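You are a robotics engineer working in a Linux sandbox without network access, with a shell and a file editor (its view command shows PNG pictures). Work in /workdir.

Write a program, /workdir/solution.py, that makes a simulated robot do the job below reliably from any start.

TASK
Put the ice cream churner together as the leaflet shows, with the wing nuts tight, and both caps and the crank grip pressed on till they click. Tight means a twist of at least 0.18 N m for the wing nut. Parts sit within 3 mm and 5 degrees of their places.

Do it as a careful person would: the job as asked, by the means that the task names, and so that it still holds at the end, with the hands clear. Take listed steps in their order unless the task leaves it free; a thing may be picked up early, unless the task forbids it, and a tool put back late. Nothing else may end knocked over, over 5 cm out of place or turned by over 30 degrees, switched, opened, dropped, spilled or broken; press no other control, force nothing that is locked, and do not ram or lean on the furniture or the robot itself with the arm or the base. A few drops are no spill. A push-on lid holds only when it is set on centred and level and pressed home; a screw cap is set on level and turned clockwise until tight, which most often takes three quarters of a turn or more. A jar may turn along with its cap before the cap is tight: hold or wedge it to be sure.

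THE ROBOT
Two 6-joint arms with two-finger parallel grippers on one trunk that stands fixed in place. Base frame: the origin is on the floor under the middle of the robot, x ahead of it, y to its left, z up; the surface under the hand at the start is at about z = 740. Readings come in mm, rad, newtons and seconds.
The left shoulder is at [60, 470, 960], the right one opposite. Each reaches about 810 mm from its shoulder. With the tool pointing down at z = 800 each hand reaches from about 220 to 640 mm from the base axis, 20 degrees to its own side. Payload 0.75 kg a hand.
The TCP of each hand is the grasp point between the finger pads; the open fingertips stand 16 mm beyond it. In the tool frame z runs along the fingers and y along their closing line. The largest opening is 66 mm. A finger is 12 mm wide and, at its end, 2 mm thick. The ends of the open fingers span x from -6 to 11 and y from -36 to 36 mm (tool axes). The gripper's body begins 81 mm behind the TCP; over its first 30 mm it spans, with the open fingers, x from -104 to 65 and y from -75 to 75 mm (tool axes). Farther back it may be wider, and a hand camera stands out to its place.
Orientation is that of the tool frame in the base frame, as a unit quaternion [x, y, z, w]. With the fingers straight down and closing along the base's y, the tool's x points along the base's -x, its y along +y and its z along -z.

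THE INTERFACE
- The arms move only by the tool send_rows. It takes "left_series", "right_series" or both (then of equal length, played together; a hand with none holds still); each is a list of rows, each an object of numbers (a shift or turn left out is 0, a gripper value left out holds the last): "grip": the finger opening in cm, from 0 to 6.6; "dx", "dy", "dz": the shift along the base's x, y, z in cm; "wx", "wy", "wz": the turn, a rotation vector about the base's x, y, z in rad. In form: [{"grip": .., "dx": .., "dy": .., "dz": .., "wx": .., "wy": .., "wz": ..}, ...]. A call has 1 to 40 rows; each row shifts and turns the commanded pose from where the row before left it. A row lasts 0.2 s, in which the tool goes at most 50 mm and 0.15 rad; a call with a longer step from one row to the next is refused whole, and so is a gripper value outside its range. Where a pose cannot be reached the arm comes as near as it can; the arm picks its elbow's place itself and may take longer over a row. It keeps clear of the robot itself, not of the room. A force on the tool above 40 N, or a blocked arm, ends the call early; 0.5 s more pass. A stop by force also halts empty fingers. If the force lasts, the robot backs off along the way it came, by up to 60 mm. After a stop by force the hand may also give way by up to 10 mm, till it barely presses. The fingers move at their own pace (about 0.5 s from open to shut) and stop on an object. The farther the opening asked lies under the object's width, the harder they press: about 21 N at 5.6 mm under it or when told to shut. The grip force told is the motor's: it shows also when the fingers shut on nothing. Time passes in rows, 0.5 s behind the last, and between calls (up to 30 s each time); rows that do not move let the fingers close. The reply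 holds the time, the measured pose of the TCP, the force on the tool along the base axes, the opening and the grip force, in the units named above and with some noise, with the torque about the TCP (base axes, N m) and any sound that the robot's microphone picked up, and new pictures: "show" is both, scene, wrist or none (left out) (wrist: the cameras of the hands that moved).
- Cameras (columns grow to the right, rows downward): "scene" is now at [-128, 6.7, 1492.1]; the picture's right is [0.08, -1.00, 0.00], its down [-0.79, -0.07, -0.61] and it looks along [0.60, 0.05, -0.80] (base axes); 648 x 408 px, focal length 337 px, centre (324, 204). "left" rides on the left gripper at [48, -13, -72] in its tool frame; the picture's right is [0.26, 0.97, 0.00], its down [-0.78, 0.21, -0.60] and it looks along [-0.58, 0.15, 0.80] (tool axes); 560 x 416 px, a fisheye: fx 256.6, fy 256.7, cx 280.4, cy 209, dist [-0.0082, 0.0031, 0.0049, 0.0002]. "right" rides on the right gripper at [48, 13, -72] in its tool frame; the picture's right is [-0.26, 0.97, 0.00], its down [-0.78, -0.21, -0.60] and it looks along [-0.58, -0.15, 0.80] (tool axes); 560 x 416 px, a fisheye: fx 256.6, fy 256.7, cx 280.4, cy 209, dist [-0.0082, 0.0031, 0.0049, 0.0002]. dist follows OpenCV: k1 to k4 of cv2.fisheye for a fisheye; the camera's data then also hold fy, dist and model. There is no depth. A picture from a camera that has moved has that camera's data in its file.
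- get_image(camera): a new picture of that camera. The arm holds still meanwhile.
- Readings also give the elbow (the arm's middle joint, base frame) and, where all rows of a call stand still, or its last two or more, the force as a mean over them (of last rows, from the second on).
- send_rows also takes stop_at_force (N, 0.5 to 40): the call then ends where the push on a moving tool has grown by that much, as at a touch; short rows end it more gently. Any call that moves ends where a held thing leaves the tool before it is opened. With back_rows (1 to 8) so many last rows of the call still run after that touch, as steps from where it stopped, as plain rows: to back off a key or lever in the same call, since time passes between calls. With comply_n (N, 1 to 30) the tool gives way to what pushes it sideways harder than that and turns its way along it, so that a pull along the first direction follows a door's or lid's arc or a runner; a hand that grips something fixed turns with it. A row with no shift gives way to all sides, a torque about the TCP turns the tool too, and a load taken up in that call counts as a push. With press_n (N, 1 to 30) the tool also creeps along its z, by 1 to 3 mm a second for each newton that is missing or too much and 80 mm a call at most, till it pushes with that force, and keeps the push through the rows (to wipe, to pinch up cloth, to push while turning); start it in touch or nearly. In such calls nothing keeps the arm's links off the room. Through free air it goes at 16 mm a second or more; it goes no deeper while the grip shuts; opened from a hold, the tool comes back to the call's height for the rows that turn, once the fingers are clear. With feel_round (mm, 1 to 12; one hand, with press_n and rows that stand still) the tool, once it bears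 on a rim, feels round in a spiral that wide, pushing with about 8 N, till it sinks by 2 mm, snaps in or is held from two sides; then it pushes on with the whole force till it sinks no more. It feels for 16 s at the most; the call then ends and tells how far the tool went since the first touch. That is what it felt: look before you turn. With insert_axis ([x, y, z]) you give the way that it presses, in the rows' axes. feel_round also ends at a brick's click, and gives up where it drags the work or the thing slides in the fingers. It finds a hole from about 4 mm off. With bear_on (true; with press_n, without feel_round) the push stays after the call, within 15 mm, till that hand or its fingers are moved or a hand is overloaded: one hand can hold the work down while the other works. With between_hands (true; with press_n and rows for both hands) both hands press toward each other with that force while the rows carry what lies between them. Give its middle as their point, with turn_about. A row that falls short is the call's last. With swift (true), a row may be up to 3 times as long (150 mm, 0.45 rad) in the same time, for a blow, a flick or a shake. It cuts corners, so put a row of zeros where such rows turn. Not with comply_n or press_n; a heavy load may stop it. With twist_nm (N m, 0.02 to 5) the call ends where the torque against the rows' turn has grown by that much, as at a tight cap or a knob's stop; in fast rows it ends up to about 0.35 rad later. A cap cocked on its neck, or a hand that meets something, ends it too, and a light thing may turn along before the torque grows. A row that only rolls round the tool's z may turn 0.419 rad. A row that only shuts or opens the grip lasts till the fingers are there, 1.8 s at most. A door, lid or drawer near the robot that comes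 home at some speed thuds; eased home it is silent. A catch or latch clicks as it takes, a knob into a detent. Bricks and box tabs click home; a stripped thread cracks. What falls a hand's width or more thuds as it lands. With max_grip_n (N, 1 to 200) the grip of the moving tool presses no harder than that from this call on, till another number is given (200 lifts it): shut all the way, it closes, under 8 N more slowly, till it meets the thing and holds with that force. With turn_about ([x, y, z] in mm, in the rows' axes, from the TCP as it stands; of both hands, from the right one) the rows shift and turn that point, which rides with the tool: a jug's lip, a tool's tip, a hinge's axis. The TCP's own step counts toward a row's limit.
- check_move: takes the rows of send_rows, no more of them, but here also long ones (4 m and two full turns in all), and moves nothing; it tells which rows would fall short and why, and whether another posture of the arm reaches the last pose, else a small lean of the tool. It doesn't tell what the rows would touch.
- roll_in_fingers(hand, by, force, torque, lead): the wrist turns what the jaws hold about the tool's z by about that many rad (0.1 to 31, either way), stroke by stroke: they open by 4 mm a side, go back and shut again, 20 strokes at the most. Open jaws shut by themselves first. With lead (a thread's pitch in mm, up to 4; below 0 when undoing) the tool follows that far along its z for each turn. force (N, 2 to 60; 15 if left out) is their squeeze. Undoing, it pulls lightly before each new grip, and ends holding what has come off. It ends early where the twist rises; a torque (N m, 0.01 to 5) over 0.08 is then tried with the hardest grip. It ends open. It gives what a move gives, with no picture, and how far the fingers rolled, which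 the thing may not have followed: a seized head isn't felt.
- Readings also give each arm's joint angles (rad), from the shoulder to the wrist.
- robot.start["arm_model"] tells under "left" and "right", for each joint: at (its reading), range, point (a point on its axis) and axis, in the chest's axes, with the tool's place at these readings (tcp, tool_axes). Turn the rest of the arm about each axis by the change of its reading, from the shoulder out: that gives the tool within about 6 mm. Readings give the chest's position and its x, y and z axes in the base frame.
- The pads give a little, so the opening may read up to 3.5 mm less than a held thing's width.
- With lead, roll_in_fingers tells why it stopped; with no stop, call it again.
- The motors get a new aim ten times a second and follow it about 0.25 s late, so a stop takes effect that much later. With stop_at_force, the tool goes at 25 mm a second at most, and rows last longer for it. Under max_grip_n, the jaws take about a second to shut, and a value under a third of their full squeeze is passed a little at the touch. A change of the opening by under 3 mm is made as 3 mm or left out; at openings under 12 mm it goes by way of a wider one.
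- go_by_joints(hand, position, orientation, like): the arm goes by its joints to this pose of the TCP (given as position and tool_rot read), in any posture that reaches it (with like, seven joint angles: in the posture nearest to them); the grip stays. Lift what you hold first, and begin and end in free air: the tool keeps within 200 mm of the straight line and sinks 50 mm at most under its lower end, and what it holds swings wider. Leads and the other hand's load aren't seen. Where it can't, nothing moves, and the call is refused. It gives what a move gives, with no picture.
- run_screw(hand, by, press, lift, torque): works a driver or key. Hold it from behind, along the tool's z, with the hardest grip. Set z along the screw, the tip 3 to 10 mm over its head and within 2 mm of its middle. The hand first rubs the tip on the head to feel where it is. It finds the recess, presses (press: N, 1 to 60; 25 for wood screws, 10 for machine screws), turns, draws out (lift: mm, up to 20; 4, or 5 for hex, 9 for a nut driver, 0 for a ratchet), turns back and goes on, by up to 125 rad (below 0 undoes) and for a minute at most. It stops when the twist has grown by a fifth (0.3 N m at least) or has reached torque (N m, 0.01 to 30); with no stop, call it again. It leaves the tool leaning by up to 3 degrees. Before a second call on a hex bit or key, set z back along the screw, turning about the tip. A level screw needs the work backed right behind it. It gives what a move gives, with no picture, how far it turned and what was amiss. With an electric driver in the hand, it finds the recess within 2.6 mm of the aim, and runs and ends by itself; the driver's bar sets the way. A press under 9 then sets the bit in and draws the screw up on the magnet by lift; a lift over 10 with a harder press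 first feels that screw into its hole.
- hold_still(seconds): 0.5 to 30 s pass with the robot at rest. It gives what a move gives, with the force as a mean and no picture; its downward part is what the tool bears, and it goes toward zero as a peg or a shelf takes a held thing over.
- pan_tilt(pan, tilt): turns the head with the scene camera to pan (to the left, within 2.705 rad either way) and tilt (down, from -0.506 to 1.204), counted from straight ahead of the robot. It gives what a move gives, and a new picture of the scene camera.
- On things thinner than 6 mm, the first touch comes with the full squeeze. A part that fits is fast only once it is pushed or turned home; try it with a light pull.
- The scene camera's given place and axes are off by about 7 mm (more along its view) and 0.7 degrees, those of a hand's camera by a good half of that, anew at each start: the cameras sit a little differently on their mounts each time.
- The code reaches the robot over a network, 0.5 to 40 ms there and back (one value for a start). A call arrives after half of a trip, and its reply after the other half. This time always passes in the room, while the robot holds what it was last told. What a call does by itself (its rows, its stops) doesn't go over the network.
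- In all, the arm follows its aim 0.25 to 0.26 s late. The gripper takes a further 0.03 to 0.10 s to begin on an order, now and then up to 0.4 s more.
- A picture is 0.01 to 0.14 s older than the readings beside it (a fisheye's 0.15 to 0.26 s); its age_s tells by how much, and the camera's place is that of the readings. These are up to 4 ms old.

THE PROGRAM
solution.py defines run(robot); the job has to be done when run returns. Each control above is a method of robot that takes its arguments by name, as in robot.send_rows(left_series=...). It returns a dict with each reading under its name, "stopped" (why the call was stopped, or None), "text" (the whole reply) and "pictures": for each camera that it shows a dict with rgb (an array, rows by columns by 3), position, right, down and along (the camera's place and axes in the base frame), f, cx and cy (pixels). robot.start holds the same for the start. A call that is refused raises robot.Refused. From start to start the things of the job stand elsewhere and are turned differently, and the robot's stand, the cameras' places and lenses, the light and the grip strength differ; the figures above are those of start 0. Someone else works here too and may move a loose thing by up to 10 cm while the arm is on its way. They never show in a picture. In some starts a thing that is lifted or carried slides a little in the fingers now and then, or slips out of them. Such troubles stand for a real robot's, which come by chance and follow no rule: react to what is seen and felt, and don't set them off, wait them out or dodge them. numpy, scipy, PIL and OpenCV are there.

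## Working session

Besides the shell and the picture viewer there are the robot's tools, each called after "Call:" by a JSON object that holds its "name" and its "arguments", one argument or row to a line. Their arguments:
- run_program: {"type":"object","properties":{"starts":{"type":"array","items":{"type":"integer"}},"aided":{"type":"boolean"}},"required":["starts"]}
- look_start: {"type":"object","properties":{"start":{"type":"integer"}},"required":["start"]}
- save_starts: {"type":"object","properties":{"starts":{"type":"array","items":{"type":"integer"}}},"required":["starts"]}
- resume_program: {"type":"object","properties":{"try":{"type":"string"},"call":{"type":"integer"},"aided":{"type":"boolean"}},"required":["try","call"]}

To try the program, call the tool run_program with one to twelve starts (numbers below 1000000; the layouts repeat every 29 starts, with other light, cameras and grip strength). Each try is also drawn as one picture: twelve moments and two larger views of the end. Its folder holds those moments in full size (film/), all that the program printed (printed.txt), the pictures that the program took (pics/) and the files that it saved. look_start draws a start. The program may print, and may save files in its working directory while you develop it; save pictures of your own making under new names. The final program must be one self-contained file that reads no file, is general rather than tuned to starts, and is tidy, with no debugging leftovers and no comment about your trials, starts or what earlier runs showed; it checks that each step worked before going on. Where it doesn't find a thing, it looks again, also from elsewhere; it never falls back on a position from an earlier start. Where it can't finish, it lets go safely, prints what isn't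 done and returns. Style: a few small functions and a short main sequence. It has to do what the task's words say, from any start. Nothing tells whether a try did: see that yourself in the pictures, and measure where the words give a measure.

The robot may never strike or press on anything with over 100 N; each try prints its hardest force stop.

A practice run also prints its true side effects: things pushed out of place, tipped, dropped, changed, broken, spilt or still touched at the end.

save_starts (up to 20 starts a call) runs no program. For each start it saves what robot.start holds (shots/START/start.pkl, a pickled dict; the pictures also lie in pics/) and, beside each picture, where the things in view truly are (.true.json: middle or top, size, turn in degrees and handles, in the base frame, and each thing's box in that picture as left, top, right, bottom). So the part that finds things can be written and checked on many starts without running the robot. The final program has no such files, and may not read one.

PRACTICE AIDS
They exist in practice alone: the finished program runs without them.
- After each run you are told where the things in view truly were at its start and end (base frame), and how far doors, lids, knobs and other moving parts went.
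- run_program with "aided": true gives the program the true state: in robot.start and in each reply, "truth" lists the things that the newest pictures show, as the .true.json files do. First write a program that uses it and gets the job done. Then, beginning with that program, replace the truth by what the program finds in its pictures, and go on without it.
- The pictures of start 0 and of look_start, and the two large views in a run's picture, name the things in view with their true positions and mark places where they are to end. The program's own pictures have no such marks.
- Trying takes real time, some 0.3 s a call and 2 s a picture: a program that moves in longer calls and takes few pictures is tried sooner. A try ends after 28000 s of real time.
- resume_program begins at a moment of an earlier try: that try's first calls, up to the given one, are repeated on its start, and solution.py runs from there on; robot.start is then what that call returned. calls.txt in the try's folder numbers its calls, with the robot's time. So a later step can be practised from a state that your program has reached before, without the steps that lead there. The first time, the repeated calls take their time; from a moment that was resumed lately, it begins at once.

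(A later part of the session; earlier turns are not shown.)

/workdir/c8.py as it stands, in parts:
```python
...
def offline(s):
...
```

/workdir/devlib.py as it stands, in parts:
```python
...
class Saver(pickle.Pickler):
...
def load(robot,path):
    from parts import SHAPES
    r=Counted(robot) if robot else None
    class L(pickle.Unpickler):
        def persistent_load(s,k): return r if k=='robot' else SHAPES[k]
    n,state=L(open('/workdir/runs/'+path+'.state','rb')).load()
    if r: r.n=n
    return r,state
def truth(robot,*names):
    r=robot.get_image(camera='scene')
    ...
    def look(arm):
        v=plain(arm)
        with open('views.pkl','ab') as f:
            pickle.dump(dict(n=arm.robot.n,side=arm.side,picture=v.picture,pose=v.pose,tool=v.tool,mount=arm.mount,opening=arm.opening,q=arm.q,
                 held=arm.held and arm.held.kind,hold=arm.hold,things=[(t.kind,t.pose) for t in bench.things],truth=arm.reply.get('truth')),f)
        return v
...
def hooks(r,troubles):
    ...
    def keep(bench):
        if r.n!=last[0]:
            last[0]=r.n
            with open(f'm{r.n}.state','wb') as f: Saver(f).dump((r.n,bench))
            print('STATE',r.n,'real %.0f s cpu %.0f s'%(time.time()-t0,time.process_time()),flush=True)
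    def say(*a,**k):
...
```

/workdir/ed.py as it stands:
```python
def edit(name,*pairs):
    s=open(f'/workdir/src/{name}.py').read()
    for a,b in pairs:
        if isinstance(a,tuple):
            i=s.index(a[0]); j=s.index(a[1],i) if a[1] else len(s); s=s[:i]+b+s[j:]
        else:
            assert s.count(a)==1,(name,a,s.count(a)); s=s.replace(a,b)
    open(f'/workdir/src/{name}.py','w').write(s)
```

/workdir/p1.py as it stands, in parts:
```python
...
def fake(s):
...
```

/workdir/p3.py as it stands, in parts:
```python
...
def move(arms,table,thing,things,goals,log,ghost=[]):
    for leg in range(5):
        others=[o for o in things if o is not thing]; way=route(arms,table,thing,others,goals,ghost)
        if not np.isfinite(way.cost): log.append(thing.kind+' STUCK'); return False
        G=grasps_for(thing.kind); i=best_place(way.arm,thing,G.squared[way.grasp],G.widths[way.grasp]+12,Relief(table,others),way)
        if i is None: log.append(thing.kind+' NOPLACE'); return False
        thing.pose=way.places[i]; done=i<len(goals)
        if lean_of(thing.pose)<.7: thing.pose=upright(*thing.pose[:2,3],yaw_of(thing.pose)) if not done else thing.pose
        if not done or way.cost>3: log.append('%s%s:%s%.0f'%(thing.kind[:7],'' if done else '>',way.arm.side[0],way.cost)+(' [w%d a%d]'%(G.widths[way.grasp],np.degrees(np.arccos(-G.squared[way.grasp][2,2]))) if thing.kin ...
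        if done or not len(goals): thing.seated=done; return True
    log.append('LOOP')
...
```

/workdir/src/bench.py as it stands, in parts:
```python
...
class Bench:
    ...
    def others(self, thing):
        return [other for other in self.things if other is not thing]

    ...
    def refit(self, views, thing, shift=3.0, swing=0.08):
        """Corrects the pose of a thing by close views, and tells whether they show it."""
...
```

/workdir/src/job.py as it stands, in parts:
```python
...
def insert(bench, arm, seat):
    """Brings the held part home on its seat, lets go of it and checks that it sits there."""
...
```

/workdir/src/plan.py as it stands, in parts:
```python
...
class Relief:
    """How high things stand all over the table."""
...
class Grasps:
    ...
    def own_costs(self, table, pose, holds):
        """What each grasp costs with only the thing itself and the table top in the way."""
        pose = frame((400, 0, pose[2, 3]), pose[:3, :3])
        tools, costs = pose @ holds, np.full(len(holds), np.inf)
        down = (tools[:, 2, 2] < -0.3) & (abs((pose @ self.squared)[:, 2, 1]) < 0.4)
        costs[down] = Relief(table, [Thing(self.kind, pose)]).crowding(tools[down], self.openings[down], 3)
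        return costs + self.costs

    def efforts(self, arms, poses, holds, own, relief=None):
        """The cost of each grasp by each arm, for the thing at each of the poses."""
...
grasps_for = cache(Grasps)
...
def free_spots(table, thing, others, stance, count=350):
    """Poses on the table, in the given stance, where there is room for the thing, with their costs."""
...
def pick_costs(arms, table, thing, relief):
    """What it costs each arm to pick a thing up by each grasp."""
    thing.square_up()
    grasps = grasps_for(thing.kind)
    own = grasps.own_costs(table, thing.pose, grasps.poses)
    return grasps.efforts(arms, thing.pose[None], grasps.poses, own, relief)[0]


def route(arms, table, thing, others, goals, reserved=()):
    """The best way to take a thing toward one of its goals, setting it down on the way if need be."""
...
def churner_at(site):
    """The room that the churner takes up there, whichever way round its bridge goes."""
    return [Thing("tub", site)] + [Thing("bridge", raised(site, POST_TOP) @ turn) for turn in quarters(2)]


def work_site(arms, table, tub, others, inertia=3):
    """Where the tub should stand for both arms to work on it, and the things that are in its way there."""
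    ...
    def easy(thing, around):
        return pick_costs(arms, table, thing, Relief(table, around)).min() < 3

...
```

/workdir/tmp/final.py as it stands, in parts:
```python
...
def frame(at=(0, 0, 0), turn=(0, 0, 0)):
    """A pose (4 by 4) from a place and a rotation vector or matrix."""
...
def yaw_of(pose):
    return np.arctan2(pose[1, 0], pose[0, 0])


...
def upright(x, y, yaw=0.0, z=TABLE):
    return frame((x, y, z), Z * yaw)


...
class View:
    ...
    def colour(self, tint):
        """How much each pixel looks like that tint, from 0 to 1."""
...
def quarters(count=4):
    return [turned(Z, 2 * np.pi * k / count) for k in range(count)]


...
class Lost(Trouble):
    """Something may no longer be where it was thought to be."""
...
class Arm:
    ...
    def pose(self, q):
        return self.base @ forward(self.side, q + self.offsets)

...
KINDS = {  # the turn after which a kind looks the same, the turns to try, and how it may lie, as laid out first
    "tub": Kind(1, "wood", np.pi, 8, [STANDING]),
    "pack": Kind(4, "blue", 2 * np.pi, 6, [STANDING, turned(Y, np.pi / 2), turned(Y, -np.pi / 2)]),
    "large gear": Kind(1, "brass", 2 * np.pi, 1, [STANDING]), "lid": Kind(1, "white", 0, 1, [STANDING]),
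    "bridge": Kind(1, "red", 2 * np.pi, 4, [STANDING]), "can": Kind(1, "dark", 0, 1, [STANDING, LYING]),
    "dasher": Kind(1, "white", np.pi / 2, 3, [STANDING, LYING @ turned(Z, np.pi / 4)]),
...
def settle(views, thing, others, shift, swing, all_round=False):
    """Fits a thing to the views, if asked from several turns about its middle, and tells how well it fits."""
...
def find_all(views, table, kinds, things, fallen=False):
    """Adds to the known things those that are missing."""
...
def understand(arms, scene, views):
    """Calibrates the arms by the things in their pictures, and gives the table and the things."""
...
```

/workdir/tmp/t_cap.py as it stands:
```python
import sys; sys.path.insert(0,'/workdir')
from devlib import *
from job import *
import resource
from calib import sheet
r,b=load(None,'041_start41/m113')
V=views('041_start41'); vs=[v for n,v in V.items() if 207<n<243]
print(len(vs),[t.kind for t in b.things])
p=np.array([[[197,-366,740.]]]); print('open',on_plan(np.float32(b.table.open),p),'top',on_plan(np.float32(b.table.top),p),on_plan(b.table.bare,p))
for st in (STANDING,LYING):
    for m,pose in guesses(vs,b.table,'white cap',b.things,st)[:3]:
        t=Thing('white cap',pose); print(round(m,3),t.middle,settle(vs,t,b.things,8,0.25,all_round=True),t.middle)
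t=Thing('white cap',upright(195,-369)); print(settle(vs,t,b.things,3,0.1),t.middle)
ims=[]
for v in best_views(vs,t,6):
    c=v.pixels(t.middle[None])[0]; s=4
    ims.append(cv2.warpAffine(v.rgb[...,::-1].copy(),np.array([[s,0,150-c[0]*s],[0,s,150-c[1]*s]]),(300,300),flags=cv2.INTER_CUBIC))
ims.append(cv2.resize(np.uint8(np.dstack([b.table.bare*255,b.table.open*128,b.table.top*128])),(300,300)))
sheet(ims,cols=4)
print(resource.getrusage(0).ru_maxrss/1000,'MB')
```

View /workdir/tmp/a.png

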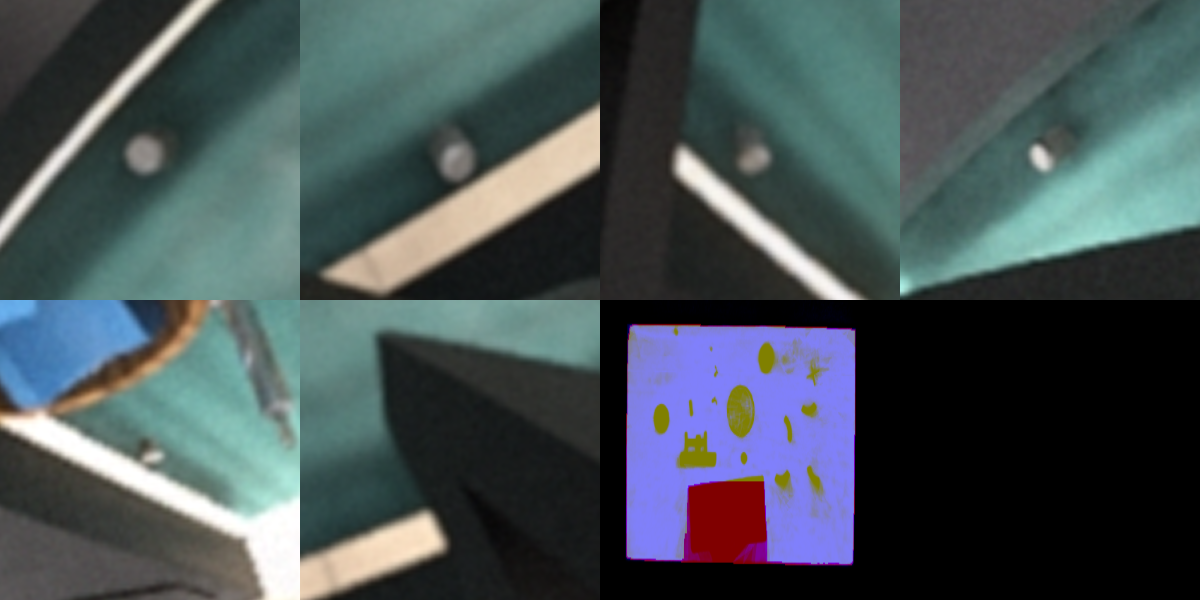

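```bash
cd /workdir; export OMP_NUM_THREADS=1 OPENBLAS_NUM_THREADS=1; cat > tmp/e1.py <<'E'
from ed import edit
edit('view',
('''    def colour(self, tint):
        """How much each pixel looks like that tint, from 0 to 1."""
        if tint not in self.likeness:''','''    def colour(self, tint, shaded=False):
        """How much each pixel looks like that tint, from 0 to 1, in full light or in the shade."""
        if (tint, shaded) not in self.likeness:'''),
('''            mean, scatter = np.float32(TINTS[tint])
''','''            mean, scatter = np.float32(TINTS[tint] + shaded * np.array([-0.6 * Z, (0.03, 0.03, 0.3)]))
'''),
('self.likeness[tint] = np','self.likeness[tint, shaded] = np'),
('return self.likeness[tint] /','return self.likeness[tint, shaded] /'))
edit('things',
('def guesses(views, table, kind, known, stance):','def guesses(views, table, kind, known, stance, shaded):'),
('view.colour(KINDS[kind].tint) * mask','view.colour(KINDS[kind].tint, shaded) * mask'),
('def find(views, table, kind, known, stances):','def find(views, table, kind, known, stances, shaded=False):'),
('guesses(views, table, kind, known, stance), []','guesses(views, table, kind, known, stance, shaded), []'))
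edit('tune',
('''    for kind in kinds:
        while sum''','''    for shaded, kind in product((False, True), kinds):
        while sum'''),
('KINDS[kind].stances[:None if fallen else 1])','KINDS[kind].stances[:None if fallen else 1], shaded)'))
edit('geom',('from functools import cache, cached_property\n','from functools import cache, cached_property\nfrom itertools import product\n'))
E
python3 tmp/e1.py; sed -i 's/b.things,st)\[:3\]/b.things,st,True)[:3]/' tmp/t_cap.py; python3 tmp/t_cap.py; cat p1.py | head -30
cat > tmp/t27.py <<'E'
import sys; sys.path.insert(0,'/workdir')
from p3 import *
arms,table,things=fake(27); table.leaflet*=0
tub=things[[t.kind for t in things].index('tub')]
for t in things: print(t.kind,t.middle,round(yaw_of(t.pose)*57.3), t.pose[:3,2] if t.kind in('nut','grip') else '')
for t in things:
    if t.kind=='nut':
        G=grasps_for('nut')
        for name,around in (('alone',[]),('all',[o for o in things if o is not t]),('churner',churner_at(upright(280,-20,np.radians(153))))):
            c=pick_costs(arms,table,t,Relief(table,around)); print(name,np.isfinite(c).sum(1),c.min(1),[(int(G.widths[i]),round(np.degrees(np.arccos(-G.squared[i][2,2])))) for i in np.argsort(c.min(0))[:4]])
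E
python3 tmp/t27.py
```

```text
16 ['tub', 'pack', 'pack', 'pack', 'pack', 'large gear', 'lid', 'bridge', 'can', 'dasher', 'small gear', 'rest', 'grip', 'black cap', 'nut', 'nut']
open [[1.]] top [[1.]] [[0.06]]
0.54 [ 196.65 -370.26  748.  ] 0.5403484088529896 [ 196.53 -368.79  748.  ]
0.481 [843.98 169.77 748.  ] 0.1660015683767311 [821.79 164.61 748.  ]
0.462 [626.94 118.62 748.  ] 0.29532063056515484 [656.87  95.48 748.  ]
0.608 [ 196.36 -371.47  747.5 ] 0.5367511952290062 [ 195.7  -369.17  747.5 ]
0.529 [625.67 119.34 747.5 ] 0.38095196177009133 [635.12  99.23 747.5 ]
0.489 [836.91 160.86 747.5 ] 0.34441052671353006 [831.8  130.68 747.5 ]
0.5385399545132339 [ 196.52 -368.8   748.  ]
997.92 MB
from devlib import *
from plan import *
from tru import true_pose
from layouts import layout
import time
def fake(s):
    arms=[]
    for side in SIDES:
        a=Arm.__new__(Arm); a.side=side; a.mount=camera_mount(side); a.correct(np.zeros(12)); arms.append(a)
    things=[]
    for t in layout(s):
        k,p=true_pose(t)
        if k=='grip': p=frame(t['centre'],Z*np.radians(t['yaw']+90))@turned(X,np.pi/2)@frame(-SHAPES[k].middle)
        if k=='bridge': p=frame(t['centre'],Z*np.radians(t['yaw']))@frame(-SHAPES[k].middle)
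        low=apply(p,SHAPES[k].points)[:,2].min()
        p[2,3]+=740-low if k!='bridge' else max(0,740-low)
        things.append(Thing(k,p))
    import json
    c=json.load(open(f'shots/{s}/pics/000_scene.json')); c['rgb']=cv2.imread(f'shots/{s}/pics/000_scene.png')[...,::-1].copy()
    return arms,Table([View(c)]),things
if __name__=='__main__':
  for s in range(29):
    arms,table,things=fake(s); table.leaflet*=0; line=[]; t0=time.time()
    for t in things:
        if t.kind=='rest': continue
        G=grasps_for(t.kind); own=G.own_costs(table,t.pose)
        c=G.efforts(arms,Relief(table,[o for o in things if o is not t]),t.pose[None],own).min()
        if c>1.6: line.append('%s %.1f(%.1f)'%(t.kind,c,G.efforts(arms,Relief(table,[]),t.pose[None],own).min()))
    print(s,int(GROUND[table.top>0][:,0].min()),line,'%.0fs'%(time.time()-t0))
tub [316. 111. 823.] 16 
pack [404.  559.  789.5] 14 
pack [525.  305.  789.5] -116 
pack [469.  407.  789.5] -117 
pack [518.   88.  789.5] 122 
can [351.  451.  797.5] -92 
dasher [548. 196. 826.] 159 
lid [222. 292. 753.] 176 
bridge [ 539. -237.  771.] -42 
small gear [269. -56. 750.] 88 
large gear [606. -44. 754.] -96 
nut [ 215.  -137.   746.2] -138 [-0.66  0.74 -0.12]
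nut [ 381.  -194.   746.2] 161 [ 0.32  0.94 -0.12]
white cap [449. -56. 748.] -51 
black cap [ 431. -304.  748.] 76 
grip [ 339.  -267.   749.5] -127 [-0.8  0.6  0. ]
alone [6 9] [5.22 4.8 ] [(11, 90), (11, 90), (11, 90), (11, 90)]
all [3 7] [5.91 4.8 ] [(11, 90), (11, 90), (11, 90), (11, 90)]
churner [0 0] [inf inf] [(34, 0), (34, 5), (34, 10), (34, 15)]
alone [  0 193] [ inf 0.14] [(34, 95), (34, 100), (34, 100), (34, 90)]
all [  0 173] [ inf 0.14] [(34, 95), (34, 100), (34, 100), (34, 90)]
churner [  0 148] [ inf 0.14] [(34, 95), (34, 100), (34, 100), (34, 95)]
```

```bash
cd /workdir; export OMP_NUM_THREADS=1 OPENBLAS_NUM_THREADS=1; cat > tmp/e1.py <<'E'
from ed import edit
edit('plan',
(('    def easy(thing, around):','    checked = set()'),'''    def effort(thing, around):
        return pick_costs(arms, table, thing, Relief(table, around)).min()

    fees = [100 if t.kind in ("rest", "bridge") else 2.5 + 8 * (effort(t, [tub]) > 3) for t in others]
'''),
('not easy(thing, churner_at(site)) and easy(thing, [])','effort(thing, churner_at(site)) > max(effort(thing, []) + 1.5, 3)'))
edit('things',
('''                tried.append((merit * settle(views, thing, known, 8, 0.25, all_round=True) ** 3, thing))
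''','''                score = settle(views, thing, known, 8, 0.25, all_round=True)
                tried.append((merit * score ** 3 * (1.4 if stance is stances[0] else 1), thing))
'''))
edit('bench',
('self.things, self.table, self.head, self.rounds, self.drags = [], None, None, 0, 0','self.things, self.clues, self.table, self.head, self.rounds, self.drags = [], [], None, None, 0, 0'),
('''        self.things = find_all([scene] + views, self.table, KINDS, list(kept), fallen=True)
''','''        views, self.clues = views + self.clues, []
        self.things = find_all([scene] + views, self.table, KINDS, list(kept), fallen=True)
'''),
('''        if not self.refit([view], thing) and not self.refit([view], thing, 8, 0.25):
            raise Lost(f"the {thing.kind} is not where it was")
''','''        if not self.refit([view], thing) and not self.refit([view], thing, 8, 0.25):
            self.miss(thing, view, "is not where it was")
'''),
('''    def seize(self''','''    def miss(self, thing, view, how):
        """Gives a thing up as lost, and keeps the view that failed to show it as a clue."""
        self.things, self.clues = self.others(thing) if thing.movable else self.things, [view]
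        raise Lost(f"the {thing.kind} {how}")

    def seize(self'''),
(('        if not self.refit([arm.look()], thing, 3, 0.2):','    def clear_hands'),'''        if not self.refit([view := arm.look()], thing, 3, 0.2):
            self.miss(thing, view, "did not stay as it was set down")

'''))
E
python3 tmp/e1.py; python3 - <<'E'
s=open('devlib.py').read()
s=s.replace("print('STATE',r.n,'real %.0f s cpu %.0f s'%(time.time()-t0,time.process_time()),flush=True)","import resource; print('STATE',r.n,'real %.0f s cpu %.0f s rss %d'%(time.time()-t0,time.process_time(),resource.getrusage(0).ru_maxrss/1000),flush=True)")
s=s.replace("    if r: r.n=n\n","    if r: r.n=n\n    if hasattr(state,'things'): state.__dict__.setdefault('clues',[]); state.__dict__.setdefault('drags',0)\n")
open('devlib.py','w').write(s)
E
python3 build.py; (python3 p3.py 12 > tmp/o1.txt 2>&1 &) ; python3 p3.py 27; cat tmp/o1.txt; cat > tmp/t_mem.py <<'E'
import sys; sys.path.insert(0,'/workdir')
from c8 import *
import resource
print(resource.getrusage(0).ru_maxrss/1000)
arms,V=offline(3); print(resource.getrusage(0).ru_maxrss/1000); t0=time.time()
table,things=understand(arms,V[0],V[1:]); print(len(things),time.time()-t0,resource.getrusage(0).ru_maxrss/1000)
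from plan import *
tub=things[0]; work_site(arms,table,tub,things[1:]); print(resource.getrusage(0).ru_maxrss/1000)
for t in things:
    if t.kind in('nut','pack'): route(arms,table,t,[o for o in things if o is not t],np.zeros((0,4,4))); print(t.kind,resource.getrusage(0).ru_maxrss/1000)
E
python3 tmp/t_mem.py
```

```text
twice: set() unused: []
long: [1675] dev: [] 1917 lines
27 tub 316,111,16>280,-20,153 small g>:l29 nut>:l41 [w11 a90] | pack:l3 nut>:l9 [w34 a74] nut STUCK 37s
12 tub 428,1,98>310,-30,150 nut>:r31 [w34 a95] | pack>:l6 nut>:r10 [w34 a70] nut>:r10 [w34 a70] 25s
108.504
177.196
17 41.74950098991394 390.28
415.908
pack 436.876
pack 474.8
pack 474.8
pack 474.8
nut 474.8
nut 474.8
```

```bash
cd /workdir; export OMP_NUM_THREADS=1 OPENBLAS_NUM_THREADS=1; cat > tmp/t27.py <<'E'
import sys; sys.path.insert(0,'/workdir')
from p3 import *
arms,table,things=fake(27); table.leaflet*=0
tub=things[0]; tub.pose=upright(280,-20,np.radians(153))
t=[t for t in things if t.kind=='nut'][1]
G=grasps_for('nut')
for name,around in [('all',[o for o in things if o is not t and o.kind!='bridge'])]+[(f'bridge{i}',[o for o in things if o is not t and o.kind!='bridge']+[b]) for i,b in enumerate(churner_at(tub.pose)[1:])]:
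    c=pick_costs(arms,table,t,Relief(table,around)); print(name,np.isfinite(c).sum(1),c.min(1),[(int(G.widths[i]),round(np.degrees(np.arccos(-G.squared[i][2,2])))) for i in np.argsort(c.min(0))[:4]])
    w=route(arms,table,t,around,np.array([upright(280,-20,np.radians(153))@frame((-90,0,158))@q for q in quarters()])); print(w.cost)
E
python3 tmp/t27.py; sed -i "s/log.append(thing.kind+' STUCK')/log.append(thing.kind+' STUCK %s %s'%(thing.middle,pick_costs(arms,table,thing,Relief(table,others)).min()))/" p3.py; python3 p3.py 27
```

```text
all [  0 160] [ inf 0.14] [(34, 95), (34, 100), (34, 100), (34, 90)]
inf
bridge0 [  0 148] [ inf 0.14] [(34, 95), (34, 100), (34, 100), (34, 95)]
inf
bridge1 [  0 148] [ inf 0.14] [(34, 95), (34, 100), (34, 100), (34, 95)]
inf
27 tub 316,111,16>280,-20,153 small g>:l29 nut>:l41 [w11 a90] | pack:l3 nut>:l9 [w34 a74] nut STUCK [ 381.   -194.    746.16] 0.13630970313476193 41s
```

```bash
cd /workdir; export OMP_NUM_THREADS=1 OPENBLAS_NUM_THREADS=1; cat > tmp/t27.py <<'E'
import sys; sys.path.insert(0,'/workdir')
from p3 import *
arms,table,things=fake(27); table.leaflet*=0
tub=things[0]; tub.pose=upright(280,-20,np.radians(153))
t=[t for t in things if t.kind=='nut'][1]
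G=grasps_for('nut'); others=[o for o in things if o is not t and o.kind!='bridge']
picks=pick_costs(arms,table,t,Relief(table,others)); print(t.pose)
for st in (upright(0,0),t.pose):
    spots,fees=free_spots(table,t,others,st); own=G.own_costs(table,st,G.squared)
    there=G.efforts(arms,spots,G.squared,own,Relief(table,others))
    ok=np.isfinite(picks[1])
    print(len(spots),np.isfinite(own).sum(),np.isfinite(own[ok]).sum(),np.isfinite(there[:,1][:,ok]).sum())
print(sorted({(int(G.widths[i]),round(np.degrees(np.arccos(-G.squared[i][2,2]))),round(picks[1,i],1)) for i in np.where(ok)[0] if G.widths[i]>20}))
E
python3 tmp/t27.py
```

```text
[[  -0.95    0.04    0.32  377.77]
 [   0.33    0.11    0.94 -203.39]
 [   0.      0.99   -0.12  747.35]
 [   0.      0.      0.      1.  ]]
304 82 0 0
281 359 143 1
[(34, 65, np.float64(3.1)), (34, 70, np.float64(2.2)), (34, 70, np.float64(2.4)), (34, 75, np.float64(1.6)), (34, 75, np.float64(1.9)), (34, 80, np.float64(0.8)), (34, 80, np.float64(1.0)), (34, 85, np.float64(0.4)), (34, 85, np.float64(0.7)), (34, 90, np.float64(0.2)), (34, 90, np.float64(0.4)), (34, 95, np.float64(0.1)), (34, 95, np.float64(0.3)), (34, 100, np.float64(0.2)), (34, 105, np.float64(0.3)), (34, 110, np.float64(0.6)), (34, 115, np.float64(1.0)), (34, 120, np.float64(1.6)), (34, 125, np.float64(2.2)), (34, 130, np.float64(2.7)), (34, 135, np.float64(3.6)), (34, 135, np.float64(3.7))]
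```

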